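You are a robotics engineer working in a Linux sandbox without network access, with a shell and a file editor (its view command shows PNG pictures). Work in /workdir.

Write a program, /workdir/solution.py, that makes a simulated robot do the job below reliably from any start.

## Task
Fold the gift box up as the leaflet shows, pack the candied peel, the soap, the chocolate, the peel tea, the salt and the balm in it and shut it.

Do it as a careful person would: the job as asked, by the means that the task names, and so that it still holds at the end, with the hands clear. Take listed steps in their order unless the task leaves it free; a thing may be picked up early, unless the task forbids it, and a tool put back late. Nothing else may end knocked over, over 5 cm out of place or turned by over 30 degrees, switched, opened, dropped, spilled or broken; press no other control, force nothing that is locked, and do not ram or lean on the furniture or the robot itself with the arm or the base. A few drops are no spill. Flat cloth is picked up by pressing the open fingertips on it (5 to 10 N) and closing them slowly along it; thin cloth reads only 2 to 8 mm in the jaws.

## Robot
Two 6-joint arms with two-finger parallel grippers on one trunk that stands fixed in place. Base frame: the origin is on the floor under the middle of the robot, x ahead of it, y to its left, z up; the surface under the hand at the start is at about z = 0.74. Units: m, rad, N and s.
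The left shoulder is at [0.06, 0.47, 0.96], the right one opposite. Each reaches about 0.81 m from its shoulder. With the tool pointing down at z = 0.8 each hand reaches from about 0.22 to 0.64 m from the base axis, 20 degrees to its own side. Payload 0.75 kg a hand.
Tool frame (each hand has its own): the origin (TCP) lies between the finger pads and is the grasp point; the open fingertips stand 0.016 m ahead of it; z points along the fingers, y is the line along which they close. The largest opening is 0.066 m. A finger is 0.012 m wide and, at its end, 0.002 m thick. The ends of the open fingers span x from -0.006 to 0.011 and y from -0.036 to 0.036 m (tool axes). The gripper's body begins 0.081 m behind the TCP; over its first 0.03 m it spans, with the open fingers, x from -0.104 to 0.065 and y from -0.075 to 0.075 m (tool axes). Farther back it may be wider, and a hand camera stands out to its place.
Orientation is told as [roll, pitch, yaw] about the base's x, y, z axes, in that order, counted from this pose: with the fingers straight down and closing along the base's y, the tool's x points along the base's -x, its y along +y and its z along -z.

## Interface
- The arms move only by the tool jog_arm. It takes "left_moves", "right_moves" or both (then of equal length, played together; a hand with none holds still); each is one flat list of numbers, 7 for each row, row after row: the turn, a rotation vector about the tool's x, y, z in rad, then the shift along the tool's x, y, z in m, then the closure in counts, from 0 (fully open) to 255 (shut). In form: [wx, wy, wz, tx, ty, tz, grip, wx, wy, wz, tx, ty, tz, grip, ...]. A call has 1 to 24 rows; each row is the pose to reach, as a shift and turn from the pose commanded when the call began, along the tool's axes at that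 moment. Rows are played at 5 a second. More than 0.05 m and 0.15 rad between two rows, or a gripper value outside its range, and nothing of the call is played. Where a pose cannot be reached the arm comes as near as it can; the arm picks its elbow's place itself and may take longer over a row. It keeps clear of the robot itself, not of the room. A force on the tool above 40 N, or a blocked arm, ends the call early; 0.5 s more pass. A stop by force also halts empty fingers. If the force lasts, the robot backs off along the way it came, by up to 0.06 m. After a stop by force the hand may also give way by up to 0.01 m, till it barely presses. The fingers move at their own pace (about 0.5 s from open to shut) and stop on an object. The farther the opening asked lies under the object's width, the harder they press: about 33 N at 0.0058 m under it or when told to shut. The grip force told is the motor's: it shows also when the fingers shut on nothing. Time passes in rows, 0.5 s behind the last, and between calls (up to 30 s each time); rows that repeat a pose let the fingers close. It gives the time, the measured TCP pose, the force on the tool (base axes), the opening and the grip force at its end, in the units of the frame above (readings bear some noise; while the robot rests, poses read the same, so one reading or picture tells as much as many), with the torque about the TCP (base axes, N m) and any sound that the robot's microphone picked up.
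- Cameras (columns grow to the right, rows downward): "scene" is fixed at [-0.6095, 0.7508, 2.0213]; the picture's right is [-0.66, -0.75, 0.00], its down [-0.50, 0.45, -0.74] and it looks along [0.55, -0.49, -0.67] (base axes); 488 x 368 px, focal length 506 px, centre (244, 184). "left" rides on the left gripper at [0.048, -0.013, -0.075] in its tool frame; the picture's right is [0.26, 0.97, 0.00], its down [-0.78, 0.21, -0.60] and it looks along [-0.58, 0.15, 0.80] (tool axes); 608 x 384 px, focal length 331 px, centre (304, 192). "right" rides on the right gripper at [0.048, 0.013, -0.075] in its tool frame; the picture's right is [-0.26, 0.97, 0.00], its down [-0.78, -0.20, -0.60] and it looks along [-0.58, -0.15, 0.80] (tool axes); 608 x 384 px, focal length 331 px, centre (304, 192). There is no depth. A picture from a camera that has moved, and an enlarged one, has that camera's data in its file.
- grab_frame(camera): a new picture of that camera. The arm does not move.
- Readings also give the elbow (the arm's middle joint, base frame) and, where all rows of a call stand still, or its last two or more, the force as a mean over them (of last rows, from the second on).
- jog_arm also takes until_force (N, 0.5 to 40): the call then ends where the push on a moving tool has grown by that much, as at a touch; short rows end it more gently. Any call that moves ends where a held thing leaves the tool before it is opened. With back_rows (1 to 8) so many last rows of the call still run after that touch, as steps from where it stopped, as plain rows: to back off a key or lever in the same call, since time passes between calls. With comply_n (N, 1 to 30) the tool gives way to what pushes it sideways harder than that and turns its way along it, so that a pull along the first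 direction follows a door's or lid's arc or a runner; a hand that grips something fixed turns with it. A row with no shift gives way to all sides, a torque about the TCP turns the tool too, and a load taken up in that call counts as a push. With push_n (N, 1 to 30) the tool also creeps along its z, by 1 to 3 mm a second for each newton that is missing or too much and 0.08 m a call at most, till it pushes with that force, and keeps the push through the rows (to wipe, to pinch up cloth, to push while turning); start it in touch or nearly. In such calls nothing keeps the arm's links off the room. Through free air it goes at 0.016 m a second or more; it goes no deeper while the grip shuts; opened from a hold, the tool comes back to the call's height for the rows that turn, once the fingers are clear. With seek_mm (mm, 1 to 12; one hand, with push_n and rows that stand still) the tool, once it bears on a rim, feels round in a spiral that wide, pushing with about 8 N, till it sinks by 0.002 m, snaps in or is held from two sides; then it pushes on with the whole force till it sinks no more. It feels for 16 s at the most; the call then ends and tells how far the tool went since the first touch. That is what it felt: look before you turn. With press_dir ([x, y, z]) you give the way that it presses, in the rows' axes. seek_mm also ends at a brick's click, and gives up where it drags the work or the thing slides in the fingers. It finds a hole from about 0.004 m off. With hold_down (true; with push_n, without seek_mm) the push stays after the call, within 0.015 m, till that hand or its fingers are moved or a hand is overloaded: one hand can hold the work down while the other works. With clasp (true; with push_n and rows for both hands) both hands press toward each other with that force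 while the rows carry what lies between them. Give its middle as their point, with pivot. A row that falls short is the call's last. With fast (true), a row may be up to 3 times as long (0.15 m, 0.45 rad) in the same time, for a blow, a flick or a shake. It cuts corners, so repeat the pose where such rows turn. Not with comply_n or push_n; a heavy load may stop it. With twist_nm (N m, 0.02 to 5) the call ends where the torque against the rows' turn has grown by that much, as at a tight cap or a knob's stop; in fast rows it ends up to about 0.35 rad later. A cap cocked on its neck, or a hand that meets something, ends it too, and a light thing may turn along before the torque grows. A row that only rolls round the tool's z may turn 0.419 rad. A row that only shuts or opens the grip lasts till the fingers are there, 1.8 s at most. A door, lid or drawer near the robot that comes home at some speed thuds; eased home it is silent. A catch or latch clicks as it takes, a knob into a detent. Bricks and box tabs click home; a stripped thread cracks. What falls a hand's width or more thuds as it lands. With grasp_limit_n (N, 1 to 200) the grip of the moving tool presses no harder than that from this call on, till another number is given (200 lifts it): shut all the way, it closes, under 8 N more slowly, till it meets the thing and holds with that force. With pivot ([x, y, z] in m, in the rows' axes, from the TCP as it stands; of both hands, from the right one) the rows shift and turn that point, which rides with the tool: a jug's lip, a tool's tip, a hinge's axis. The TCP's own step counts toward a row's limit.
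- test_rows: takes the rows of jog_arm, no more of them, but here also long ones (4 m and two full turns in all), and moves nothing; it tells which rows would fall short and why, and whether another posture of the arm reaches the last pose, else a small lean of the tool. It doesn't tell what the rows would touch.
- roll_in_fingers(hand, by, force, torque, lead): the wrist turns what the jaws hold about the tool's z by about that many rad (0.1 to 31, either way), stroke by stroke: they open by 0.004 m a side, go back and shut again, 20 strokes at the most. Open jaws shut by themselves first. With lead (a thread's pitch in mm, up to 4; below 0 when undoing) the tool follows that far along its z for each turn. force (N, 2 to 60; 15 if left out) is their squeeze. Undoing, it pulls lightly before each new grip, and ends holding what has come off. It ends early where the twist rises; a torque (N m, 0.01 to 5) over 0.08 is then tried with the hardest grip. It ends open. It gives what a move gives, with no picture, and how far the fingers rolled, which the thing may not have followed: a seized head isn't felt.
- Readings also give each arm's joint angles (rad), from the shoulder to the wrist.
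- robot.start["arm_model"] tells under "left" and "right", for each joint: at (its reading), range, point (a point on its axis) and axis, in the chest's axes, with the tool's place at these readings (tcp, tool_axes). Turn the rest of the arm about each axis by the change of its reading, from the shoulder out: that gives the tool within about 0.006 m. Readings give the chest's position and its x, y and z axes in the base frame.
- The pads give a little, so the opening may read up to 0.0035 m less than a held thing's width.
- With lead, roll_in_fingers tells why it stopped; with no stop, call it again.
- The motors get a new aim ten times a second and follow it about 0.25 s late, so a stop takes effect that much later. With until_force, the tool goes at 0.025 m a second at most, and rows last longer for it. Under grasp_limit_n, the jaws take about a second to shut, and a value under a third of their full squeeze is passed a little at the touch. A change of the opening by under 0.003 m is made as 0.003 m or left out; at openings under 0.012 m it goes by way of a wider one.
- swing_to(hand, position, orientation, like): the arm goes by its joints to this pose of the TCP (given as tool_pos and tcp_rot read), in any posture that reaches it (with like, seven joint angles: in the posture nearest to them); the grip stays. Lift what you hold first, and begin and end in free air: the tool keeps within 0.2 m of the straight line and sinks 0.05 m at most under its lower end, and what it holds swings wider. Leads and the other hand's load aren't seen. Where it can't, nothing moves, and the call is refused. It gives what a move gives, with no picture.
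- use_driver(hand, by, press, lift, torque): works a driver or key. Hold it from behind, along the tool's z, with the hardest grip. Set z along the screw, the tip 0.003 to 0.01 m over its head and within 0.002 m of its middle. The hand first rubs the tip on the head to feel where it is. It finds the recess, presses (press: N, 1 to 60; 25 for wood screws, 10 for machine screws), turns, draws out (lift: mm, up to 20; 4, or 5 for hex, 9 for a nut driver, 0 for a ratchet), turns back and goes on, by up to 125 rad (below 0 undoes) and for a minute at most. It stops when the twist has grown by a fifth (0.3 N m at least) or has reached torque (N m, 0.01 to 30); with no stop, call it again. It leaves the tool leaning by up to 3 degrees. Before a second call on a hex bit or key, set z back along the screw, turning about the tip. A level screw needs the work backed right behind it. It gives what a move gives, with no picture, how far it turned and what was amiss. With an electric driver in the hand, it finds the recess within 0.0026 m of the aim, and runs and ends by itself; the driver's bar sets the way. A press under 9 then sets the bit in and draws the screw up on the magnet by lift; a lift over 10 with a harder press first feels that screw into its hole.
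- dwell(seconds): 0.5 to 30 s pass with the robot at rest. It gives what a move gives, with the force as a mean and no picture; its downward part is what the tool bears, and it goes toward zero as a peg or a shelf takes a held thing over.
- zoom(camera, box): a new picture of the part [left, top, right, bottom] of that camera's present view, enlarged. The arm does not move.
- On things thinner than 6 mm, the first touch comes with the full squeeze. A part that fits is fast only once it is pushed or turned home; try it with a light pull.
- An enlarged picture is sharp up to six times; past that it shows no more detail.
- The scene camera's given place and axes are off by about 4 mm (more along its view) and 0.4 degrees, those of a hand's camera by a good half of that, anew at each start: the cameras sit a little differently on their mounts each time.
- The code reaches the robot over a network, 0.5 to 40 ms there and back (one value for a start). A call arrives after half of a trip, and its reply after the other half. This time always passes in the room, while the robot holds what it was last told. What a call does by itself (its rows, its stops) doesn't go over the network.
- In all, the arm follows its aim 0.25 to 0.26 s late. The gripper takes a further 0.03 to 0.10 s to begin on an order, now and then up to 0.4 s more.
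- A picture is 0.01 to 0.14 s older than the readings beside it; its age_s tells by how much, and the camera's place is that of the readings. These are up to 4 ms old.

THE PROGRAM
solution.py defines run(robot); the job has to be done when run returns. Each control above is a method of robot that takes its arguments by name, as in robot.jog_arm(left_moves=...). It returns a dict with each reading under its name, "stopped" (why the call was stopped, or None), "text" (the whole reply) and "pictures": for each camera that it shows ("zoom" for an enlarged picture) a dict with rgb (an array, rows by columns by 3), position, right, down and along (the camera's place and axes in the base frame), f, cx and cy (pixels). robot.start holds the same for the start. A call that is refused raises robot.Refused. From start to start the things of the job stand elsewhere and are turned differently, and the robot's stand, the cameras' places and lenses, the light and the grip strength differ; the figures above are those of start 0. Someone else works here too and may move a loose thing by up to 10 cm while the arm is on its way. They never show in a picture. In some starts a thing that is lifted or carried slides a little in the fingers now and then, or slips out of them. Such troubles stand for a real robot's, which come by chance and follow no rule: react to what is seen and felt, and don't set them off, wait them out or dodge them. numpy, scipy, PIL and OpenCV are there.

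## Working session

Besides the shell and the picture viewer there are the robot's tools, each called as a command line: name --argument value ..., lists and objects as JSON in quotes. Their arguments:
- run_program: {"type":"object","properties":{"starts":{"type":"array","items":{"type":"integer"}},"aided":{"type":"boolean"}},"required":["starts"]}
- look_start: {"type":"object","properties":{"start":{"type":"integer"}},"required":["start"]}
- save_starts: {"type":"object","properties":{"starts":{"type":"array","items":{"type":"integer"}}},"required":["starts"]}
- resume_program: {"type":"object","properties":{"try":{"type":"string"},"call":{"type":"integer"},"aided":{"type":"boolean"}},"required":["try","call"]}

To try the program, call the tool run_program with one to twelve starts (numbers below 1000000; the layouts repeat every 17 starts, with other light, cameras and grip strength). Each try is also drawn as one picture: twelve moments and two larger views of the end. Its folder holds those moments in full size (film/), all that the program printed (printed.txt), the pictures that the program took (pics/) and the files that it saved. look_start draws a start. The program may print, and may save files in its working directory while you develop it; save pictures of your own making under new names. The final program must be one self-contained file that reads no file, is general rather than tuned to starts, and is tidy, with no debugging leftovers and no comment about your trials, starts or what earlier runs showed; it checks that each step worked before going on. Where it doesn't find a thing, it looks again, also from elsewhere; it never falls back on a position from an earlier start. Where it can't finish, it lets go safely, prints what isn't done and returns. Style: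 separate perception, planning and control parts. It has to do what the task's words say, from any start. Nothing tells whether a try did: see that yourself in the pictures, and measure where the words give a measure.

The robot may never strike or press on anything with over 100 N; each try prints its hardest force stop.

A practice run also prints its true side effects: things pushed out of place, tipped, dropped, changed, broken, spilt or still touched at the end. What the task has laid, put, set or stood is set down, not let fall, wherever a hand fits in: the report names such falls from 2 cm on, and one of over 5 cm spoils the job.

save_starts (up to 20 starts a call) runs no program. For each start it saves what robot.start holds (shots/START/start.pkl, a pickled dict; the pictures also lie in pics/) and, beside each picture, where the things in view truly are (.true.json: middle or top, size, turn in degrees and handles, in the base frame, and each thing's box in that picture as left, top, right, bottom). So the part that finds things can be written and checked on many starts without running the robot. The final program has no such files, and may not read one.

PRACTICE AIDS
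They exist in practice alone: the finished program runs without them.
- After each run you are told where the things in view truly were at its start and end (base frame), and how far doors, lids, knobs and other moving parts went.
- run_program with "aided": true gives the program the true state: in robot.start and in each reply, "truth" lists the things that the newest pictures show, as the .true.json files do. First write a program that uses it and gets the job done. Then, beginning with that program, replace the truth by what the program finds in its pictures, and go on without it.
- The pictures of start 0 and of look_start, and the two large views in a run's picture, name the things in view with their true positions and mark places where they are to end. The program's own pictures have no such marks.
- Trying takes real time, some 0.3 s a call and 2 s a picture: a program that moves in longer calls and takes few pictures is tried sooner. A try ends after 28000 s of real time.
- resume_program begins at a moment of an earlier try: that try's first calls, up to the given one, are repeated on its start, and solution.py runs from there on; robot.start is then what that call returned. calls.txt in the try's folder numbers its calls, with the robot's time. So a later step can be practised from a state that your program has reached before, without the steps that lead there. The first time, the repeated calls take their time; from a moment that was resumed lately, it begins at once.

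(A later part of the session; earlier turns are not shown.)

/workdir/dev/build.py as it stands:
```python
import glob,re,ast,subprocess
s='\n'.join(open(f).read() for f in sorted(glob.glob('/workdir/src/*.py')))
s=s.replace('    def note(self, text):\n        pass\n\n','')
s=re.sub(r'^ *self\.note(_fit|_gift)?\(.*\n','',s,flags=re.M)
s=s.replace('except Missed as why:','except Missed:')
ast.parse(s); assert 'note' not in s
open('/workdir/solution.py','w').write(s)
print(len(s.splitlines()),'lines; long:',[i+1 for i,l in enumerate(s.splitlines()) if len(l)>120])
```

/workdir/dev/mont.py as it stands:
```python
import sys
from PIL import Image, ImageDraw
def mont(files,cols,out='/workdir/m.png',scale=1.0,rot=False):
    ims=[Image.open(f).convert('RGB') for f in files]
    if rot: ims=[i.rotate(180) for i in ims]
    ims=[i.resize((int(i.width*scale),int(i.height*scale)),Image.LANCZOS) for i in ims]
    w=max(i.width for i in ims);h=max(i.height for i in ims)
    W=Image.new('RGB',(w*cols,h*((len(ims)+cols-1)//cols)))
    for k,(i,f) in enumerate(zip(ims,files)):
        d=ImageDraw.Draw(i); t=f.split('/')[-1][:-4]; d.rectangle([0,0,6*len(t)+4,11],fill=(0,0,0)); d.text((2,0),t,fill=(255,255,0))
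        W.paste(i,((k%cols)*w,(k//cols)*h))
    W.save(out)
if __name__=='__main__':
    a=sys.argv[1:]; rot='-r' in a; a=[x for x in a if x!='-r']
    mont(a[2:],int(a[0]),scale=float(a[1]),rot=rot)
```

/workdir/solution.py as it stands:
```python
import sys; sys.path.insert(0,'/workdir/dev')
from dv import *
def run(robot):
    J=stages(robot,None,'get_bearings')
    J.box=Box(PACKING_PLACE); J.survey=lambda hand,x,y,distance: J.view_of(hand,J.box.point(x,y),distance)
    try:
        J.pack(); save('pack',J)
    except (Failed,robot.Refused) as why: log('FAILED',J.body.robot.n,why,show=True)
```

run_program --starts '[107,108,109,110,111,112,113,114]' --aided true

```text
start 107: the program ran to its end; ended at 299 s after 225 calls; force stops 0; side effects: none; picture: runs/089_start107/film.png
truly, at the start (base frame, m): gift box middle [0.437, 0.055, 0.741], turned -17.0 degrees; candied peel middle [0.417, -0.326, 0.749], turned -83.0 degrees; gift box inside top [0.437, 0.056, 0.743], turned -17.0 degrees; soap middle [0.416, -0.241, 0.749], turned -87.0 degrees; chocolate middle [0.527, -0.213, 0.748], turned -124.0 degrees; peel tea middle [0.304, -0.327, 0.749], turned -110.0 degrees; salt middle [0.482, -0.343, 0.749], turned -89.0 degrees; balm middle [0.474, -0.428, 0.748], turned -95.0 degrees; gift box left front ear middle [0.286, -0.011, 0.741], turned to -0.0 degrees (shut 90.0, open 0.0); gift box wall top middle [0.395, -0.079, 0.741], turned to -0.0 degrees (shut 90.0, open 0.0); gift box inner wall middle [0.386, -0.108, 0.741], turned to -0.0 degrees (shut 90.0, open 0.0); gift box front wall middle [0.404, -0.049, 0.741], turned to -0.0 degrees (shut 90.0, open 0.0); gift box left side middle [0.318, 0.092, 0.741], turned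 to 0.0 degrees (shut 90.0, open 0.0); gift box right front ear middle [0.523, -0.085, 0.741], turned to -0.0 degrees (shut 90.0, open 0.0); gift box left back ear middle [0.351, 0.195, 0.741], turned to 0.0 degrees (shut 90.0, open 0.0); gift box back wall middle [0.469, 0.159, 0.741], turned to -0.0 degrees (shut 90.0, open 0.0)
truly, at the end (base frame, m): gift box middle [0.437, 0.055, 0.741], turned -17.0 degrees; candied peel middle [0.419, -0.041, 0.752], turned -179.0 degrees; gift box inside top [0.437, 0.056, 0.743], turned -17.0 degrees; soap middle [0.308, -0.039, 0.752], turned -180.0 degrees; chocolate middle [0.363, 0.019, 0.752], turned -180.0 degrees; peel tea middle [0.419, 0.017, 0.752], turned -80.0 degrees; salt middle [0.307, 0.016, 0.752], turned -106.0 degrees; balm middle [0.367, -0.036, 0.751], turned -99.0 degrees; gift box inner wall middle [0.386, -0.108, 0.741], turned to 0.0 degrees (shut 90.0, open 0.0); gift box left front ear middle [0.286, -0.011, 0.741], turned to -0.0 degrees (shut 90.0, open 0.0); gift box wall top middle [0.395, -0.079, 0.741], turned to 0.0 degrees (shut 90.0, open 0.0); gift box front wall middle [0.404, -0.049, 0.741], turned to -0.0 degrees (shut 90.0, open 0.0); gift box left lid wing middle [0.393, 0.295, 0.741], turned to 0.0 degrees (shut 90.0, open 0.0); gift box left side middle [0.318, 0.092, 0.741], turned to -0.0 degrees (shut 90.0, open 0.0); gift box left back ear middle [0.351, 0.195, 0.741], turned to 0.0 degrees (shut 90.0, open 0.0); gift box right front ear middle [0.523, -0.085, 0.742], turned to 0.0 degrees (shut 90.0, open 0.0)
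truly, parts that move: gift box left front ear turns from 90 (shut) to 0 (open) degrees: -0 at the start, -0 to -0 on the way, -0 at the end; gift box wall top turns from 90 (shut) to 0 (open) degrees: -0 at the start, -0 to -0 on the way, 0 at the end; gift box inner wall turns from 90 (shut) to 0 (open) degrees: -0 at the start, -0 to -0 on the way, 0 at the end; gift box front wall turns from 90 (shut) to 0 (open) degrees: -0 at the start, -0 to -0 on the way, -0 at the end; gift box left side turns from 90 (shut) to 0 (open) degrees: 0 at the start, 0 to 0 on the way, -0 at the end; gift box right front ear turns from 90 (shut) to 0 (open) degrees: -0 at the start, -0 to -0 on the way, 0 at the end; gift box left back ear turns from 90 (shut) to 0 (open) degrees: 0 at the start, 0 to 0 on the way, 0 at the end; gift box back wall turns from 90 (shut) to 0 (open) degrees: -0 at the start, -0 to -0 on the way, -0 at the end

start 108: the program ran to its end; ended at 307 s after 231 calls; force stops 0; side effects: none; picture: runs/089_start108/film.png
truly, at the start (base frame, m): gift box middle [0.462, 0.044, 0.741], turned 3.0 degrees; candied peel middle [0.327, -0.249, 0.749], turned -100.0 degrees; gift box inside top [0.462, 0.046, 0.743], turned 3.0 degrees; soap middle [0.422, -0.281, 0.749], turned -116.0 degrees; chocolate middle [0.522, -0.21, 0.748], turned -70.0 degrees; salt middle [0.478, -0.36, 0.749], turned -120.0 degrees; balm middle [0.564, -0.335, 0.748], turned -72.0 degrees; gift box left side middle [0.338, 0.039, 0.741], turned to 0.0 degrees (shut 90.0, open 0.0); gift box left front ear middle [0.343, -0.069, 0.741], turned to -0.0 degrees (shut 90.0, open 0.0); gift box front wall middle [0.467, -0.065, 0.741], turned to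 -0.0 degrees (shut 90.0, open 0.0); gift box wall top middle [0.468, -0.096, 0.741], turned to -0.0 degrees (shut 90.0, open 0.0); gift box left back ear middle [0.333, 0.146, 0.741], turned to 0.0 degrees (shut 90.0, open 0.0); gift box inner wall middle [0.47, -0.126, 0.741], turned to -0.0 degrees (shut 90.0, open 0.0); gift box back wall middle [0.457, 0.154, 0.741], turned to -0.0 degrees (shut 90.0, open 0.0); gift box right side middle [0.586, 0.05, 0.741], turned to 0.0 degrees (shut 90.0, open 0.0); gift box right front ear middle [0.591, -0.057, 0.741], turned to -0.0 degrees (shut 90.0, open 0.0)
truly, at the end (base frame, m): gift box middle [0.462, 0.044, 0.742], turned 3.0 degrees; candied peel middle [0.416, -0.042, 0.752], turned -180.0 degrees; gift box inside top [0.462, 0.046, 0.743], turned 3.0 degrees; soap middle [0.304, -0.041, 0.751], turned -177.0 degrees; chocolate middle [0.36, 0.016, 0.751], turned -180.0 degrees; peel tea middle [0.414, 0.013, 0.752], turned -19.0 degrees; salt middle [0.303, 0.013, 0.751], turned -135.0 degrees; balm middle [0.361, -0.042, 0.751], turned -116.0 degrees; gift box left front ear middle [0.343, -0.069, 0.741], turned to 0.0 degrees (shut 90.0, open 0.0); gift box left side middle [0.338, 0.039, 0.741], turned to -0.0 degrees (shut 90.0, open 0.0); gift box left lid wing middle [0.339, 0.256, 0.741], turned to 0.0 degrees (shut 90.0, open 0.0); gift box lid flap middle [0.447, 0.357, 0.741], turned to 0.0 degrees (shut 90.0, open 0.0); gift box wall top middle [0.468, -0.096, 0.742], turned to -0.0 degrees (shut 90.0, open 0.0); gift box front wall middle [0.467, -0.065, 0.741], turned to 0.0 degrees (shut 90.0, open 0.0); gift box inner wall middle [0.47, -0.126, 0.742], turned to -0.0 degrees (shut 90.0,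 open 0.0); gift box lid middle [0.452, 0.257, 0.741], turned to 0.0 degrees (shut 90.0, open 0.0)
truly, parts that move: gift box left side turns from 90 (shut) to 0 (open) degrees: 0 at the start, 0 to 0 on the way, -0 at the end; gift box left front ear turns from 90 (shut) to 0 (open) degrees: -0 at the start, -0 to -0 on the way, 0 at the end; gift box front wall turns from 90 (shut) to 0 (open) degrees: -0 at the start, -0 to -0 on the way, 0 at the end; gift box wall top turns from 90 (shut) to 0 (open) degrees: -0 at the start, -0 to -0 on the way, -0 at the end; gift box left back ear turns from 90 (shut) to 0 (open) degrees: 0 at the start, 0 to 0 on the way, 0 at the end; gift box inner wall turns from 90 (shut) to 0 (open) degrees: -0 at the start, -0 to -0 on the way, -0 at the end; gift box back wall turns from 90 (shut) to 0 (open) degrees: -0 at the start, -0 to -0 on the way, -0 at the end; gift box right side turns from 90 (shut) to 0 (open) degrees: 0 at the start, 0 to 0 on the way, 0 at the end

start 109: the program ran to its end; ended at 315 s after 240 calls; force stops 0; side effects: none; picture: runs/089_start109/film.png
truly, at the start (base frame, m): gift box middle [0.458, 0.067, 0.741], turned 0.0 degrees; candied peel middle [0.298, -0.204, 0.749], turned -103.0 degrees; gift box inside top [0.458, 0.069, 0.743], turned 0.0 degrees; soap middle [0.438, -0.287, 0.749], turned -113.0 degrees; chocolate middle [0.573, -0.278, 0.748], turned -107.0 degrees; peel tea middle [0.328, -0.335, 0.749], turned -109.0 degrees; salt middle [0.45, -0.369, 0.749], turned -99.0 degrees; balm middle [0.543, -0.412, 0.748], turned -53.0 degrees; gift box left side middle [0.334, 0.068, 0.741], turned to 0.0 degrees (shut 90.0, open 0.0); gift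 box left front ear middle [0.333, -0.04, 0.741], turned to -0.0 degrees (shut 90.0, open 0.0); gift box left back ear middle [0.334, 0.175, 0.741], turned to 0.0 degrees (shut 90.0, open 0.0); gift box front wall middle [0.457, -0.042, 0.741], turned to -0.0 degrees (shut 90.0, open 0.0); gift box wall top middle [0.457, -0.073, 0.741], turned to -0.0 degrees (shut 90.0, open 0.0); gift box inner wall middle [0.457, -0.103, 0.741], turned to -0.0 degrees (shut 90.0, open 0.0); gift box back wall middle [0.458, 0.176, 0.741], turned to -0.0 degrees (shut 90.0, open 0.0); gift box left lid wing middle [0.345, 0.284, 0.741], turned to 0.0 degrees (shut 90.0, open 0.0)
truly, at the end (base frame, m): gift box middle [0.458, 0.067, 0.742], turned 0.0 degrees; candied peel middle [0.425, -0.041, 0.752], turned -179.0 degrees; gift box inside top [0.458, 0.069, 0.743], turned 0.0 degrees; soap middle [0.31, -0.042, 0.752], turned -178.0 degrees; chocolate middle [0.37, 0.017, 0.752], turned -180.0 degrees; peel tea middle [0.425, 0.015, 0.752], turned -77.0 degrees; salt middle [0.316, 0.015, 0.752], turned -114.0 degrees; balm middle [0.372, -0.038, 0.751], turned -60.0 degrees; gift box left front ear middle [0.334, -0.04, 0.741], turned to 0.0 degrees (shut 90.0, open 0.0); gift box left lid wing middle [0.346, 0.284, 0.741], turned to 0.0 degrees (shut 90.0, open 0.0); gift box inner wall middle [0.457, -0.103, 0.742], turned to 0.0 degrees (shut 90.0, open 0.0); gift box wall top middle [0.457, -0.073, 0.741], turned to 0.0 degrees (shut 90.0, open 0.0); gift box front wall middle [0.458, -0.042, 0.741], turned to 0.0 degrees (shut 90.0, open 0.0); gift box lid flap middle [0.459, 0.38, 0.741], turned to 0.0 degrees (shut 90.0, open 0.0); gift box left side middle [0.334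, 0.068, 0.741], turned to -0.0 degrees (shut 90.0, open 0.0); gift box lid middle [0.459, 0.281, 0.741], turned to 0.0 degrees (shut 90.0, open 0.0)
truly, parts that move: gift box left side turns from 90 (shut) to 0 (open) degrees: 0 at the start, 0 to 0 on the way, -0 at the end; gift box left front ear turns from 90 (shut) to 0 (open) degrees: -0 at the start, -0 to -0 on the way, 0 at the end; gift box left back ear turns from 90 (shut) to 0 (open) degrees: 0 at the start, 0 to 0 on the way, 0 at the end; gift box front wall turns from 90 (shut) to 0 (open) degrees: -0 at the start, -0 to -0 on the way, 0 at the end; gift box wall top turns from 90 (shut) to 0 (open) degrees: -0 at the start, -0 to -0 on the way, 0 at the end; gift box inner wall turns from 90 (shut) to 0 (open) degrees: -0 at the start, -0 to -0 on the way, 0 at the end; gift box back wall turns from 90 (shut) to 0 (open) degrees: -0 at the start, -0 to -0 on the way, -0 at the end; gift box left lid wing turns from 90 (shut) to 0 (open) degrees: 0 at the start, 0 to 0 on the way, 0 at the end

start 110: the program ran to its end; ended at 359 s after 269 calls; force stops 0; side effects: none; picture: runs/089_start110/film.png
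truly, at the start (base frame, m): gift box middle [0.42, 0.064, 0.741], turned 25.0 degrees; candied peel middle [0.322, -0.166, 0.749], turned -49.0 degrees; gift box inside top [0.419, 0.066, 0.743], turned 25.0 degrees; soap middle [0.422, -0.227, 0.749], turned -117.0 degrees; chocolate middle [0.535, -0.246, 0.748], turned -99.0 degrees; salt middle [0.431, -0.378, 0.749], turned -131.0 degrees; balm middle [0.665, -0.231, 0.748], turned -74.0 degrees; gift box left side middle [0.307, 0.013, 0.741], turned to 0.0 degrees (shut 90.0, open 0.0); gift box left back ear middle [0.262, 0.11, 0.741], turned to 0.0 degrees (shut 90.0, open 0.0); gift box left front ear middle [0.352, -0.085, 0.741], turned to -0.0 degrees (shut 90.0, open 0.0); gift box back wall middle [0.374, 0.164, 0.741], turned to -0.0 degrees (shut 90.0, open 0.0); gift box left lid wing middle [0.226, 0.214, 0.741], turned to 0.0 degrees (shut 90.0, open 0.0); gift box front wall middle [0.465, -0.035, 0.741], turned to -0.0 degrees (shut 90.0, open 0.0); gift box wall top middle [0.478, -0.063, 0.741], turned to -0.0 degrees (shut 90.0, open 0.0); gift box lid middle [0.331, 0.258, 0.741], turned to -0.0 degrees (shut 90.0, open 0.0); gift box inner wall middle [0.491, -0.09, 0.741], turned to -0.0 degrees (shut 90.0, open 0.0)
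truly, at the end (base frame, m): gift box middle [0.42, 0.065, 0.741], turned 25.0 degrees; candied peel middle [0.42, -0.041, 0.752], turned -179.0 degrees; gift box inside top [0.419, 0.066, 0.743], turned 25.0 degrees; soap middle [0.307, -0.044, 0.752], turned -179.0 degrees; chocolate middle [0.363, 0.017, 0.751], turned -179.0 degrees; peel tea middle [0.421, 0.014, 0.752], turned -58.0 degrees; salt middle [0.312, 0.016, 0.752], turned -133.0 degrees; balm middle [0.362, -0.041, 0.751], turned -99.0 degrees; gift box left front ear middle [0.352, -0.085, 0.741], turned to 0.0 degrees (shut 90.0, open 0.0); gift box left side middle [0.307, 0.013, 0.741], turned to -0.0 degrees (shut 90.0, open 0.0); gift box lid flap middle [0.289, 0.349, 0.741], turned to 0.0 degrees (shut 90.0, open 0.0); gift box lid middle [0.331, 0.258, 0.742], turned to -0.0 degrees (shut 90.0, open 0.0); gift box right lid wing middle [0.432, 0.309, 0.742], turned to -0.0 degrees (shut 90.0, open 0.0); gift box front wall middle [0.465, -0.035, 0.741], turned to 0.0 degrees (shut 90.0, open 0.0); gift box wall top middle [0.478, -0.063, 0.741], turned to 0.0 degrees (shut 90.0, open 0.0); gift box inner wall middle [0.491, -0.09, 0.742], turned to -0.0 degrees (shut 90.0, open 0.0)
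truly, parts that move: gift box left side turns from 90 (shut) to 0 (open) degrees: 0 at the start, 0 to 0 on the way, -0 at the end; gift box left back ear turns from 90 (shut) to 0 (open) degrees: 0 at the start, 0 to 0 on the way, 0 at the end; gift box left front ear turns from 90 (shut) to 0 (open) degrees: -0 at the start, -0 to -0 on the way, 0 at the end; gift box back wall turns from 90 (shut) to 0 (open) degrees: -0 at the start, -0 to -0 on the way, 0 at the end; gift box left lid wing turns from 90 (shut) to 0 (open) degrees: 0 at the start, 0 to 0 on the way, -0 at the end; gift box front wall turns from 90 (shut) to 0 (open) degrees: -0 at the start, -0 to -0 on the way, 0 at the end; gift box wall top turns from 90 (shut) to 0 (open) degrees: -0 at the start, -0 to -0 on the way, 0 at the end; gift box lid turns from 90 (shut) to 0 (open) degrees: -0 at the start, -0 to -0 on the way, -0 at the end

start 111: the program ran to its end; ended at 289 s after 211 calls; force stops 0; side effects: none; picture: runs/089_start111/film.png
truly, at the start (base frame, m): gift box middle [0.442, 0.071, 0.741], turned 15.0 degrees; candied peel middle [0.345, -0.164, 0.749], turned -108.0 degrees; gift box inside top [0.442, 0.073, 0.743], turned 15.0 degrees; soap middle [0.423, -0.224, 0.749], turned -83.0 degrees; chocolate middle [0.505, -0.253, 0.748], turned -48.0 degrees; peel tea middle [0.316, -0.251, 0.749], turned -110.0 degrees; salt middle [0.44, -0.331, 0.749], turned -97.0 degrees; balm middle [0.534, -0.349, 0.748], turned -82.0 degrees; gift box left side middle [0.322, 0.039, 0.741], turned to 0.0 degrees (shut 90.0, open 0.0); gift box left back ear middle [0.294, 0.143, 0.741], turned to 0.0 degrees (shut 90.0, open 0.0); gift box left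 front ear middle [0.35, -0.065, 0.741], turned to -0.0 degrees (shut 90.0, open 0.0); gift box back wall middle [0.414, 0.177, 0.741], turned to -0.0 degrees (shut 90.0, open 0.0); gift box front wall middle [0.471, -0.034, 0.741], turned to -0.0 degrees (shut 90.0, open 0.0); gift box wall top middle [0.479, -0.064, 0.741], turned to -0.0 degrees (shut 90.0, open 0.0); gift box left lid wing middle [0.277, 0.251, 0.741], turned to 0.0 degrees (shut 90.0, open 0.0); gift box inner wall middle [0.486, -0.094, 0.741], turned to -0.0 degrees (shut 90.0, open 0.0)
truly, at the end (base frame, m): gift box middle [0.442, 0.071, 0.742], turned 15.0 degrees; candied peel middle [0.414, -0.043, 0.752], turned -179.0 degrees; gift box inside top [0.442, 0.073, 0.743], turned 15.0 degrees; soap middle [0.303, -0.044, 0.751], turned -180.0 degrees; chocolate middle [0.36, 0.016, 0.751], turned 0.0 degrees; peel tea middle [0.418, 0.013, 0.752], turned -120.0 degrees; salt middle [0.304, 0.014, 0.752], turned -117.0 degrees; balm middle [0.364, -0.042, 0.751], turned -96.0 degrees; gift box left front ear middle [0.35, -0.065, 0.742], turned to 0.0 degrees (shut 90.0, open 0.0); gift box lid flap middle [0.361, 0.373, 0.741], turned to -0.0 degrees (shut 90.0, open 0.0); gift box left side middle [0.322, 0.039, 0.741], turned to -0.0 degrees (shut 90.0, open 0.0); gift box lid middle [0.387, 0.277, 0.741], turned to 0.0 degrees (shut 90.0, open 0.0); gift box left lid wing middle [0.277, 0.251, 0.741], turned to 0.0 degrees (shut 90.0, open 0.0); gift box front wall middle [0.471, -0.034, 0.741], turned to 0.0 degrees (shut 90.0, open 0.0); gift box wall top middle [0.479, -0.064, 0.741], turned to 0.0 degrees (shut 90.0, open 0.0); gift box inner wall middle [0.487, -0.094, 0.742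], turned to 0.0 degrees (shut 90.0, open 0.0)
truly, parts that move: gift box left side turns from 90 (shut) to 0 (open) degrees: 0 at the start, 0 to 0 on the way, -0 at the end; gift box left back ear turns from 90 (shut) to 0 (open) degrees: 0 at the start, 0 to 0 on the way, 0 at the end; gift box left front ear turns from 90 (shut) to 0 (open) degrees: -0 at the start, -0 to -0 on the way, 0 at the end; gift box back wall turns from 90 (shut) to 0 (open) degrees: -0 at the start, -0 to -0 on the way, -0 at the end; gift box front wall turns from 90 (shut) to 0 (open) degrees: -0 at the start, -0 to -0 on the way, 0 at the end; gift box wall top turns from 90 (shut) to 0 (open) degrees: -0 at the start, -0 to -0 on the way, 0 at the end; gift box left lid wing turns from 90 (shut) to 0 (open) degrees: 0 at the start, 0 to 0 on the way, 0 at the end; gift box inner wall turns from 90 (shut) to 0 (open) degrees: -0 at the start, -0 to -0 on the way, 0 at the end

start 112: the program ran to its end; ended at 354 s after 282 calls; force stops 0; side effects: none; picture: runs/089_start112/film.png
truly, at the start (base frame, m): gift box middle [0.428, 0.044, 0.741], turned -16.0 degrees; candied peel middle [0.308, -0.198, 0.749], turned -66.0 degrees; gift box inside top [0.428, 0.045, 0.743], turned -16.0 degrees; soap middle [0.424, -0.257, 0.749], turned -59.0 degrees; chocolate middle [0.573, -0.305, 0.748], turned -68.0 degrees; peel tea middle [0.324, -0.322, 0.749], turned -48.0 degrees; salt middle [0.442, -0.396, 0.749], turned -65.0 degrees; balm middle [0.574, -0.399, 0.748], turned -69.0 degrees; gift box left front ear middle [0.279, -0.026, 0.741], turned to -0.0 degrees (shut 90.0, open 0.0); gift box left side middle [0.309, 0.078, 0.741],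 turned to 0.0 degrees (shut 90.0, open 0.0); gift box front wall middle [0.398, -0.062, 0.741], turned to -0.0 degrees (shut 90.0, open 0.0); gift box wall top middle [0.389, -0.091, 0.741], turned to -0.0 degrees (shut 90.0, open 0.0); gift box inner wall middle [0.381, -0.12, 0.741], turned to -0.0 degrees (shut 90.0, open 0.0); gift box left back ear middle [0.338, 0.181, 0.741], turned to 0.0 degrees (shut 90.0, open 0.0); gift box back wall middle [0.458, 0.149, 0.741], turned to -0.0 degrees (shut 90.0, open 0.0); gift box right front ear middle [0.518, -0.094, 0.741], turned to -0.0 degrees (shut 90.0, open 0.0)
truly, at the end (base frame, m): gift box middle [0.428, 0.043, 0.741], turned -16.0 degrees; candied peel middle [0.413, -0.046, 0.752], turned -179.0 degrees; gift box inside top [0.428, 0.045, 0.743], turned -16.0 degrees; soap middle [0.297, -0.047, 0.752], turned 1.0 degrees; chocolate middle [0.355, 0.012, 0.751], turned 0.0 degrees; peel tea middle [0.409, 0.008, 0.752], turned -107.0 degrees; salt middle [0.302, 0.009, 0.752], turned -76.0 degrees; balm middle [0.354, -0.047, 0.751], turned -80.0 degrees; gift box left front ear middle [0.279, -0.026, 0.741], turned to -0.0 degrees (shut 90.0, open 0.0); gift box inner wall middle [0.381, -0.121, 0.742], turned to 0.0 degrees (shut 90.0, open 0.0); gift box wall top middle [0.389, -0.091, 0.741], turned to 0.0 degrees (shut 90.0, open 0.0); gift box front wall middle [0.398, -0.062, 0.741], turned to -0.0 degrees (shut 90.0, open 0.0); gift box left lid wing middle [0.379, 0.283, 0.741], turned to 0.0 degrees (shut 90.0, open 0.0); gift box left side middle [0.309, 0.078, 0.742], turned to 0.0 degrees (shut 90.0, open 0.0); gift box left back ear middle [0.338, 0.181, 0.742], turned to 0.0 degrees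 (shut 90.0, open 0.0); gift box lid flap middle [0.514, 0.344, 0.741], turned to -0.0 degrees (shut 90.0, open 0.0)
truly, parts that move: gift box left front ear turns from 90 (shut) to 0 (open) degrees: -0 at the start, -0 to -0 on the way, -0 at the end; gift box left side turns from 90 (shut) to 0 (open) degrees: 0 at the start, 0 to 0 on the way, 0 at the end; gift box front wall turns from 90 (shut) to 0 (open) degrees: -0 at the start, -0 to -0 on the way, -0 at the end; gift box wall top turns from 90 (shut) to 0 (open) degrees: -0 at the start, -0 to -0 on the way, 0 at the end; gift box inner wall turns from 90 (shut) to 0 (open) degrees: -0 at the start, -0 to -0 on the way, 0 at the end; gift box left back ear turns from 90 (shut) to 0 (open) degrees: 0 at the start, 0 to 0 on the way, 0 at the end; gift box back wall turns from 90 (shut) to 0 (open) degrees: -0 at the start, -0 to -0 on the way, -0 at the end; gift box right front ear turns from 90 (shut) to 0 (open) degrees: -0 at the start, -0 to -0 on the way, 0 at the end

start 113: the program ran to its end; ended at 360 s after 277 calls; force stops 0; side effects: none; picture: runs/089_start113/film.png
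truly, at the start (base frame, m): gift box middle [0.399, 0.06, 0.741], turned 14.0 degrees; candied peel middle [0.353, -0.23, 0.749], turned -71.0 degrees; gift box inside top [0.398, 0.061, 0.743], turned 14.0 degrees; soap middle [0.479, -0.242, 0.749], turned -123.0 degrees; chocolate middle [0.572, -0.156, 0.748], turned -77.0 degrees; peel tea middle [0.299, -0.372, 0.749], turned -97.0 degrees; salt middle [0.419, -0.365, 0.749], turned -114.0 degrees; balm middle [0.607, -0.331, 0.748], turned -76.0 degrees; gift box left front ear middle [0.305, -0.075, 0.741], turned to -0.0 degrees (shut 90.0, open 0.0); gift box left side middle [0.278, 0.029, 0.741], turned to 0.0 degrees (shut 90.0, open 0.0); gift box front wall middle [0.426, -0.046, 0.741], turned to -0.0 degrees (shut 90.0, open 0.0); gift box wall top middle [0.433, -0.076, 0.741], turned to -0.0 degrees (shut 90.0, open 0.0); gift box left back ear middle [0.252, 0.133, 0.741], turned to 0.0 degrees (shut 90.0, open 0.0); gift box inner wall middle [0.441, -0.106, 0.741], turned to -0.0 degrees (shut 90.0, open 0.0); gift box back wall middle [0.372, 0.166, 0.741], turned to -0.0 degrees (shut 90.0, open 0.0); gift box right front ear middle [0.545, -0.014, 0.741], turned to -0.0 degrees (shut 90.0, open 0.0)
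truly, at the end (base frame, m): gift box middle [0.399, 0.059, 0.741], turned 14.0 degrees; candied peel middle [0.417, -0.045, 0.752], turned -179.0 degrees; gift box inside top [0.398, 0.061, 0.743], turned 14.0 degrees; soap middle [0.299, -0.041, 0.752], turned -180.0 degrees; chocolate middle [0.365, 0.016, 0.751], turned 180.0 degrees; peel tea middle [0.421, 0.01, 0.752], turned -60.0 degrees; salt middle [0.306, 0.017, 0.752], turned -131.0 degrees; balm middle [0.362, -0.04, 0.751], turned -119.0 degrees; gift box left front ear middle [0.305, -0.075, 0.742], turned to 0.0 degrees (shut 90.0, open 0.0); gift box lid flap middle [0.322, 0.363, 0.741], turned to 0.0 degrees (shut 90.0, open 0.0); gift box left side middle [0.278, 0.029, 0.741], turned to -0.0 degrees (shut 90.0, open 0.0); gift box front wall middle [0.426, -0.047, 0.741], turned to -0.0 degrees (shut 90.0, open 0.0); gift box wall top middle [0.433, -0.076, 0.741], turned to 0.0 degrees (shut 90.0, open 0.0); gift box inner wall middle [0.441, -0.106, 0.742], turned to 0.0 degrees (shut 90.0, open 0.0); gift box lid middle [0.346, 0.266, 0.741], turned to -0.0 degrees (shut 90.0, open 0.0); gift box right lid wing middle [0.455, 0.297, 0.741], turned to 0.0 degrees (shut 90.0, open 0.0)
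truly, parts that move: gift box left front ear turns from 90 (shut) to 0 (open) degrees: -0 at the start, -0 to -0 on the way, 0 at the end; gift box left side turns from 90 (shut) to 0 (open) degrees: 0 at the start, 0 to 0 on the way, -0 at the end; gift box front wall turns from 90 (shut) to 0 (open) degrees: -0 at the start, -0 to -0 on the way, -0 at the end; gift box wall top turns from 90 (shut) to 0 (open) degrees: -0 at the start, -0 to -0 on the way, 0 at the end; gift box left back ear turns from 90 (shut) to 0 (open) degrees: 0 at the start, 0 to 0 on the way, 0 at the end; gift box inner wall turns from 90 (shut) to 0 (open) degrees: -0 at the start, -0 to -0 on the way, 0 at the end; gift box back wall turns from 90 (shut) to 0 (open) degrees: -0 at the start, -0 to -0 on the way, 0 at the end; gift box right front ear turns from 90 (shut) to 0 (open) degrees: -0 at the start, -0 to -0 on the way, 0 at the end

start 114: the program ran to its end; ended at 338 s after 260 calls; force stops 0; side effects: none; picture: runs/089_start114/film.png
truly, at the start (base frame, m): gift box middle [0.421, 0.048, 0.741], turned 34.0 degrees; candied peel middle [0.304, -0.248, 0.749], turned -97.0 degrees; gift box inside top [0.42, 0.049, 0.743], turned 34.0 degrees; soap middle [0.474, -0.271, 0.749], turned -92.0 degrees; chocolate middle [0.569, -0.226, 0.748], turned -63.0 degrees; peel tea middle [0.312, -0.329, 0.749], turned -111.0 degrees; salt middle [0.436, -0.361, 0.749], turned -113.0 degrees; balm middle [0.533, -0.36, 0.748], turned -56.0 degrees; gift box left side middle [0.318, -0.021, 0.741], turned to 0.0 degrees (shut 90.0, open 0.0); gift box left back ear middle [0.258, 0.068, 0.741], turned to 0.0 degrees (shut 90.0, open 0.0);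 gift box left front ear middle [0.378, -0.111, 0.741], turned to -0.0 degrees (shut 90.0, open 0.0); gift box back wall middle [0.36, 0.139, 0.741], turned to -0.0 degrees (shut 90.0, open 0.0); gift box front wall middle [0.482, -0.043, 0.741], turned to -0.0 degrees (shut 90.0, open 0.0); gift box left lid wing middle [0.206, 0.165, 0.741], turned to 0.0 degrees (shut 90.0, open 0.0); gift box wall top middle [0.499, -0.068, 0.741], turned to -0.0 degrees (shut 90.0, open 0.0); gift box lid middle [0.302, 0.225, 0.741], turned to -0.0 degrees (shut 90.0, open 0.0)
truly, at the end (base frame, m): gift box middle [0.421, 0.048, 0.741], turned 34.0 degrees; candied peel middle [0.423, -0.049, 0.752], turned -178.0 degrees; gift box inside top [0.42, 0.049, 0.743], turned 34.0 degrees; soap middle [0.313, -0.046, 0.752], turned -180.0 degrees; chocolate middle [0.369, 0.012, 0.751], turned 0.0 degrees; peel tea middle [0.425, 0.009, 0.752], turned 154.0 degrees; salt middle [0.308, 0.012, 0.752], turned -130.0 degrees; balm middle [0.371, -0.047, 0.751], turned -71.0 degrees; gift box left front ear middle [0.378, -0.111, 0.742], turned to 0.0 degrees (shut 90.0, open 0.0); gift box left side middle [0.318, -0.021, 0.741], turned to -0.0 degrees (shut 90.0, open 0.0); gift box right lid wing middle [0.394, 0.291, 0.742], turned to 0.0 degrees (shut 90.0, open 0.0); gift box lid flap middle [0.246, 0.307, 0.741], turned to 0.0 degrees (shut 90.0, open 0.0); gift box left back ear middle [0.258, 0.068, 0.742], turned to 0.0 degrees (shut 90.0, open 0.0); gift box lid middle [0.302, 0.225, 0.742], turned to -0.0 degrees (shut 90.0, open 0.0); gift box front wall middle [0.482, -0.043, 0.741], turned to 0.0 degrees (shut 90.0, open 0.0); gift box wall top middle [0.499, -0.068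, 0.742], turned to -0.0 degrees (shut 90.0, open 0.0)
truly, parts that move: gift box left side turns from 90 (shut) to 0 (open) degrees: 0 at the start, 0 to 0 on the way, -0 at the end; gift box left back ear turns from 90 (shut) to 0 (open) degrees: 0 at the start, 0 to 0 on the way, 0 at the end; gift box left front ear turns from 90 (shut) to 0 (open) degrees: -0 at the start, -0 to -0 on the way, 0 at the end; gift box back wall turns from 90 (shut) to 0 (open) degrees: -0 at the start, -0 to -0 on the way, 0 at the end; gift box front wall turns from 90 (shut) to 0 (open) degrees: -0 at the start, -0 to -0 on the way, 0 at the end; gift box left lid wing turns from 90 (shut) to 0 (open) degrees: 0 at the start, 0 to 0 on the way, -0 at the end; gift box wall top turns from 90 (shut) to 0 (open) degrees: -0 at the start, -0 to -0 on the way, -0 at the end; gift box lid turns from 90 (shut) to 0 (open) degrees: -0 at the start, -0 to -0 on the way, -0 at the end
```

```bash
cd /workdir/runs && for d in 089_*; do echo "== $d"; grep -n -B2 -A2 -E "STOP|MISSED|SOUND" $d/log.txt | sed -E 's/ +/ /g; s/: \(360.*//' | cut -c1-170 | head -20; done
```

```text
== 089_start107
== 089_start108
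== 089_start109
== 089_start110
19-[168] glance salt far=[ 424.5 -381.4] near=[ 424.3 -380.9] true=[0.431, -0.378, 0.749]
20-[180] picked: R w=0.7 sq=0 F=6 e=[ 0.6 -0.2 -1.9] | 
21:[180] MISSED the salt is not in the fingers
22-[185] packed [('choc', [-0.0, 33.0]), ('cand', [57.0, -24.0]), ('peel', [57.0, 29.0]), ('soap', [-55.0, -26.0])]
23-[192] glance salt far=[ 407.8 -469. ] near=[ 407.3 -468.5] true=[0.414, -0.467, 0.749]
== 089_start111
== 089_start112
== 089_start113
3-[67] glance candied peel far=[ 351.2 -233. ] near=[ 351.9 -233.8] true=[0.353, -0.23, 0.749]
4-[79] picked: R w=0.0 sq=5 F=1 e=[-0.8 -0.4 -2.1] | 
5:[79] MISSED the candied peel is not in the fingers
6-[84] packed []
7-[100] glance candied peel far=[ 303.3 -174.3] near=[ 304. -175.4] true=[0.305, -0.171, 0.749]
== 089_start114
```

```bash
cd /workdir && python3 dev/build.py && python3 -c "import ast;ast.parse(open('solution.py').read())" && rm -rf src_v4 && cp -r src src_v4
```

```text
1932 lines; long: [1636, 1782]
```

run_program --starts '[200,201]'

```text
start 200: the program ran to its end; ended at 555 s after 358 calls; force stops 1, the hardest at 40 N; side effects: none; picture: runs/090_start200/film.png
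truly, at the start (base frame, m): gift box middle [0.395, 0.057, 0.741], turned -19.0 degrees; candied peel middle [0.309, -0.191, 0.749], turned -110.0 degrees; gift box inside top [0.396, 0.059, 0.743], turned -19.0 degrees; soap middle [0.437, -0.241, 0.749], turned -74.0 degrees; chocolate middle [0.509, -0.238, 0.748], turned -64.0 degrees; peel tea middle [0.384, -0.36, 0.749], turned -59.0 degrees; salt middle [0.473, -0.399, 0.749], turned -68.0 degrees; balm middle [0.543, -0.327, 0.748], turned -88.0 degrees; gift box front wall middle [0.359, -0.046, 0.741], turned to -0.0 degrees (shut 90.0, open 0.0); gift box wall top middle [0.349, -0.075, 0.741], turned to -0.0 degrees (shut 90.0, open 0.0); gift box left side middle [0.278, 0.098, 0.741], turned to 0.0 degrees (shut 90.0, open 0.0); gift box left front ear middle [0.243, -0.003, 0.741], turned to -0.0 degrees (shut 90.0, open 0.0); gift box inner wall middle [0.339, -0.104, 0.741], turned to -0.0 degrees (shut 90.0, open 0.0); gift box back wall middle [0.431, 0.16, 0.741], turned to -0.0 degrees (shut 90.0, open 0.0); gift box right side middle [0.513, 0.016, 0.741], turned to 0.0 degrees (shut 90.0, open 0.0); gift box right front ear middle [0.477, -0.085, 0.741], turned to -0.0 degrees (shut 90.0, open 0.0)
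truly, at the end (base frame, m): gift box middle [0.365, 0.21, 0.742], turned 1.0 degrees; candied peel middle [0.309, -0.191, 0.749], turned -110.0 degrees; gift box inside top [0.365, 0.212, 0.743], turned 1.0 degrees; soap middle [0.437, -0.241, 0.749], turned -74.0 degrees; chocolate middle [0.509, -0.238, 0.748], turned -64.0 degrees; peel tea middle [0.384, -0.36, 0.749], turned -59.0 degrees; salt middle [0.473, -0.399, 0.749], turned -68.0 degrees; balm middle [0.543, -0.327, 0.748], turned -88.0 degrees; gift box wall top middle [0.368, 0.07, 0.742], turned to 1.2 degrees (shut 90.0, open 0.0); gift box front wall middle [0.367, 0.101, 0.741], turned to -0.0 degrees (shut 90.0, open 0.0); gift box inner wall middle [0.368, 0.04, 0.743], turned to 1.0 degrees (shut 90.0, open 0.0); gift box left front ear middle [0.264, 0.101, 0.769], turned to -9.8 degrees (shut 90.0, open 0.0); gift box right front ear middle [0.475, 0.105, 0.767], turned to -2.8 degrees (shut 90.0, open 0.0); gift box left side middle [0.267, 0.208, 0.769], turned to 86.8 degrees (shut 90.0, open 0.0); gift box left back ear middle [0.259, 0.315, 0.769], turned to -10.0 degrees (shut 90.0, open 0.0); gift box right side middle [0.471, 0.213, 0.767], turned to 68.6 degrees (shut 90.0, open 0.0)
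truly, parts that move: gift box front wall turns from 90 (shut) to 0 (open) degrees: -0 at the start, -0 to 4.3 on the way, -0 at the end; gift box wall top turns from 90 (shut) to 0 (open) degrees: -0 at the start, -0 to 9.1 on the way, 1.2 at the end; gift box left side turns from 90 (shut) to 0 (open) degrees: 0 at the start, 0 to 146.2 on the way, 86.8 at the end; gift box left front ear turns from 90 (shut) to 0 (open) degrees: -0 at the start, -23.3 to -0 on the way, -9.8 at the end; gift box inner wall turns from 90 (shut) to 0 (open) degrees: -0 at the start, -0 to 2.9 on the way, 1 at the end; gift box back wall turns from 90 (shut) to 0 (open) degrees: -0 at the start, -2.8 to 0.2 on the way, -0 at the end; gift box right side turns from 90 (shut) to 0 (open) degrees: 0 at the start, 0 to 143.6 on the way, 68.6 at the end; gift box right front ear turns from 90 (shut) to 0 (open) degrees: -0 at the start, -16.7 to 0.2 on the way, -2.8 at the end
Stopped because the right side would not stand upright. Not done: squaring the sides, folding the ears in, folding and locking the front wall, creasing the lid's wings and flap, raising the back wall, packing the gifts, shutting the lid.

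start 201: the program ran to its end; ended at 1682 s after 1111 calls; force stops 5, the hardest at 40 N; side effects: none; picture: runs/090_start201/film.png
truly, at the start (base frame, m): gift box middle [0.449, 0.036, 0.741], turned 6.0 degrees; candied peel middle [0.337, -0.272, 0.749], turned -93.0 degrees; gift box inside top [0.449, 0.038, 0.743], turned 6.0 degrees; soap middle [0.433, -0.247, 0.749], turned -82.0 degrees; chocolate middle [0.549, -0.245, 0.748], turned -107.0 degrees; salt middle [0.418, -0.355, 0.749], turned -74.0 degrees; balm middle [0.594, -0.359, 0.748], turned -74.0 degrees; gift box left side middle [0.325, 0.024, 0.741], turned to 0.0 degrees (shut 90.0, open 0.0); gift box left front ear middle [0.336, -0.083, 0.741], turned to -0.0 degrees (shut 90.0, open 0.0); gift box left back ear middle [0.315, 0.131, 0.741], turned to 0.0 degrees (shut 90.0, open 0.0); gift box front wall middle [0.46, -0.072, 0.741], turned to -0.0 degrees (shut 90.0, open 0.0); gift box wall top middle [0.463, -0.103, 0.741], turned to -0.0 degrees (shut 90.0, open 0.0); gift box inner wall middle [0.466, -0.133, 0.741], turned to -0.0 degrees (shut 90.0, open 0.0); gift box back wall middle [0.438, 0.145, 0.741], turned to -0.0 degrees (shut 90.0, open 0.0); gift box left lid wing middle [0.315, 0.241, 0.741], turned to 0.0 degrees (shut 90.0, open 0.0); gift box right side middle [0.572, 0.049, 0.741], turned to 0.0 degrees (shut 90.0, open 0.0)
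truly, at the end (base frame, m): gift box middle [0.352, -0.026, 0.741], turned 0.0 degrees; candied peel middle [0.408, -0.053, 0.752], turned -178.0 degrees; gift box inside top [0.352, -0.025, 0.743], turned 0.0 degrees; soap middle [0.299, -0.054, 0.752], turned -179.0 degrees; chocolate middle [0.352, 0.004, 0.751], turned -179.0 degrees; peel tea middle [0.411, 0.004, 0.752], turned -155.0 degrees; salt middle [0.294, 0.002, 0.752], turned -92.0 degrees; gift box wall top middle [0.352, -0.105, 0.797], turned to 79.8 degrees (shut 90.0, open 0.0); gift box front wall middle [0.352, -0.108, 0.769], turned to 89.6 degrees (shut 90.0, open 0.0); gift box inner wall middle [0.352, -0.101, 0.771], turned to 99.3 degrees (shut 90.0, open 0.0); gift box back wall middle [0.352, 0.056, 0.769], turned to 87.8 degrees (shut 90.0, open 0.0); gift box left back ear middle [0.285, 0.052, 0.769], turned to 89.8 degrees (shut 90.0, open 0.0); gift box right back ear middle [0.42, 0.052, 0.769], turned to 89.8 degrees (shut 90.0, open 0.0); gift box lid middle [0.352, -0.019, 0.794], turned to 94.0 degrees (shut 90.0, open 0.0); gift box left side middle [0.256, -0.026, 0.769], turned to 89.6 degrees (shut 90.0, open 0.0); gift box right side middle [0.449, -0.026, 0.769], turned to 89.6 degrees (shut 90.0, open 0.0)
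truly, parts that move: gift box left side turns from 90 (shut) to 0 (open) degrees: 0 at the start, 0 to 147.1 on the way, 89.6 at the end; gift box left front ear turns from 90 (shut) to 0 (open) degrees: -0 at the start, -25.9 to 155.5 on the way, 89.6 at the end; gift box left back ear turns from 90 (shut) to 0 (open) degrees: 0 at the start, -26.2 to 154.8 on the way, 89.8 at the end; gift box front wall turns from 90 (shut) to 0 (open) degrees: -0 at the start, -3 to 90.6 on the way, 89.6 at the end; gift box wall top turns from 90 (shut) to 0 (open) degrees: -0 at the start, -0.1 to 81.6 on the way, 79.8 at the end; gift box inner wall turns from 90 (shut) to 0 (open) degrees: -0 at the start, -0 to 135.5 on the way, 99.3 at the end; gift box back wall turns from 90 (shut) to 0 (open) degrees: -0 at the start, -0.7 to 90.5 on the way, 87.8 at the end; gift box left lid wing turns from 90 (shut) to 0 (open) degrees: 0 at the start, 0 to 150.2 on the way, 88.1 at the end
The box is folded, packed and shut.
```

View /workdir/runs/090_start201/film.png

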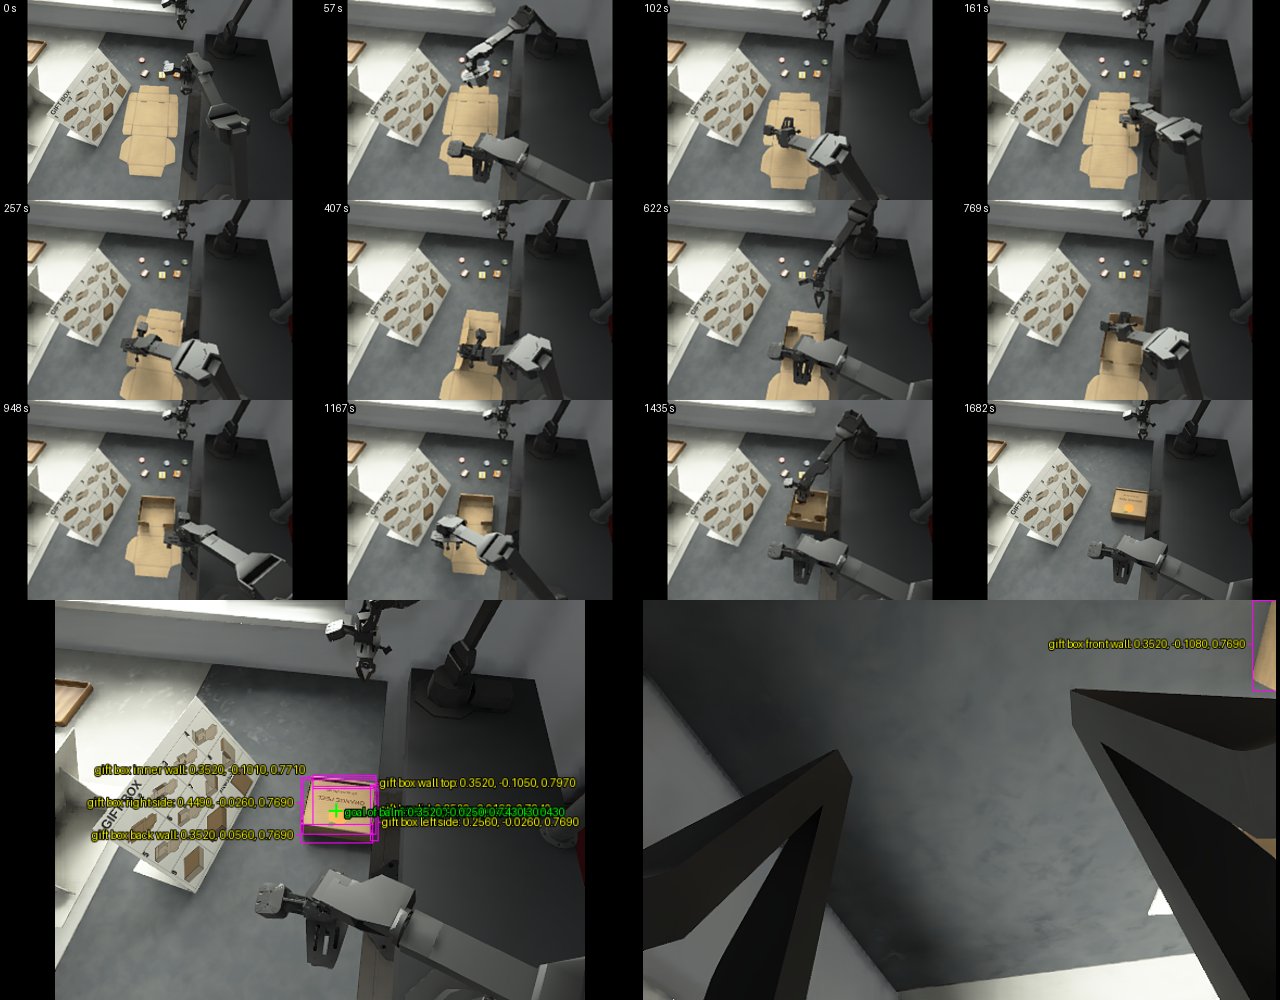

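```bash
cd /workdir/runs/090_start200; ls; sed -n '270,360p' calls.txt | cut -c1-110 | awk 'NR<4 || !/jog_arm/ || /stop/'; ls pics | grep png | tail -8; ls film
```

```text
calls.txt
film
film.png
pics
printed.txt
solution.py
270 436.7 s jog_arm
271 438.0 s jog_arm
272 439.4 s jog_arm
291 467.2 s dwell
292 467.3 s grab_frame
311 494.1 s dwell
312 494.1 s grab_frame
333 522.4 s swing_to
335 525.2 s dwell
336 525.2 s grab_frame
355 551.7 s dwell
356 551.7 s grab_frame
245_left.png
268_left.png
289_left.png
308_left.png
334_left.png
355_left.png
380_left.png
401_left.png
00_0s.png
01_25s.png
02_58s.png
03_87s.png
04_111s.png
05_143s.png
06_180s.png
07_223s.png
08_282s.png
09_373s.png
10_463s.png
11_555s.png
```

```bash
cd /workdir/runs/090_start200; python3 ../../dev/mont.py -r 3 0.7 pics/{289,308,334,355,380,401}_left.png; sed -n '292,340p' calls.txt | awk '{printf "%s ", $0} END {print ""}'
```

```text
292 467.3 s grab_frame 293 469.2 s jog_arm 294 470.6 s jog_arm 295 473.9 s jog_arm 296 475.1 s jog_arm 297 476.2 s jog_arm 298 477.4 s jog_arm 299 478.6 s jog_arm 300 479.7 s jog_arm 301 480.9 s jog_arm 302 482.0 s jog_arm 303 483.2 s jog_arm 304 484.3 s jog_arm 305 485.5 s jog_arm 306 486.6 s jog_arm 307 487.8 s jog_arm 308 490.1 s jog_arm 309 491.3 s jog_arm 310 493.1 s jog_arm 311 494.1 s dwell 312 494.1 s grab_frame 313 496.2 s jog_arm 314 497.6 s jog_arm 315 501.0 s jog_arm 316 502.2 s jog_arm 317 503.3 s jog_arm 318 504.5 s jog_arm 319 505.6 s jog_arm 320 506.8 s jog_arm 321 507.9 s jog_arm 322 509.1 s jog_arm 323 510.2 s jog_arm 324 511.9 s jog_arm 325 513.1 s jog_arm 326 514.2 s jog_arm 327 515.4 s jog_arm 328 517.9 s jog_arm 329 519.1 s jog_arm 330 519.9 s jog_arm 331 520.7 s jog_arm 332 521.6 s jog_arm 333 522.4 s swing_to 334 524.1 s jog_arm 335 525.2 s dwell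 336 525.2 s grab_frame 337 527.0 s jog_arm 338 528.3 s jog_arm 339 531.7 s jog_arm 340 532.9 s jog_arm 
```

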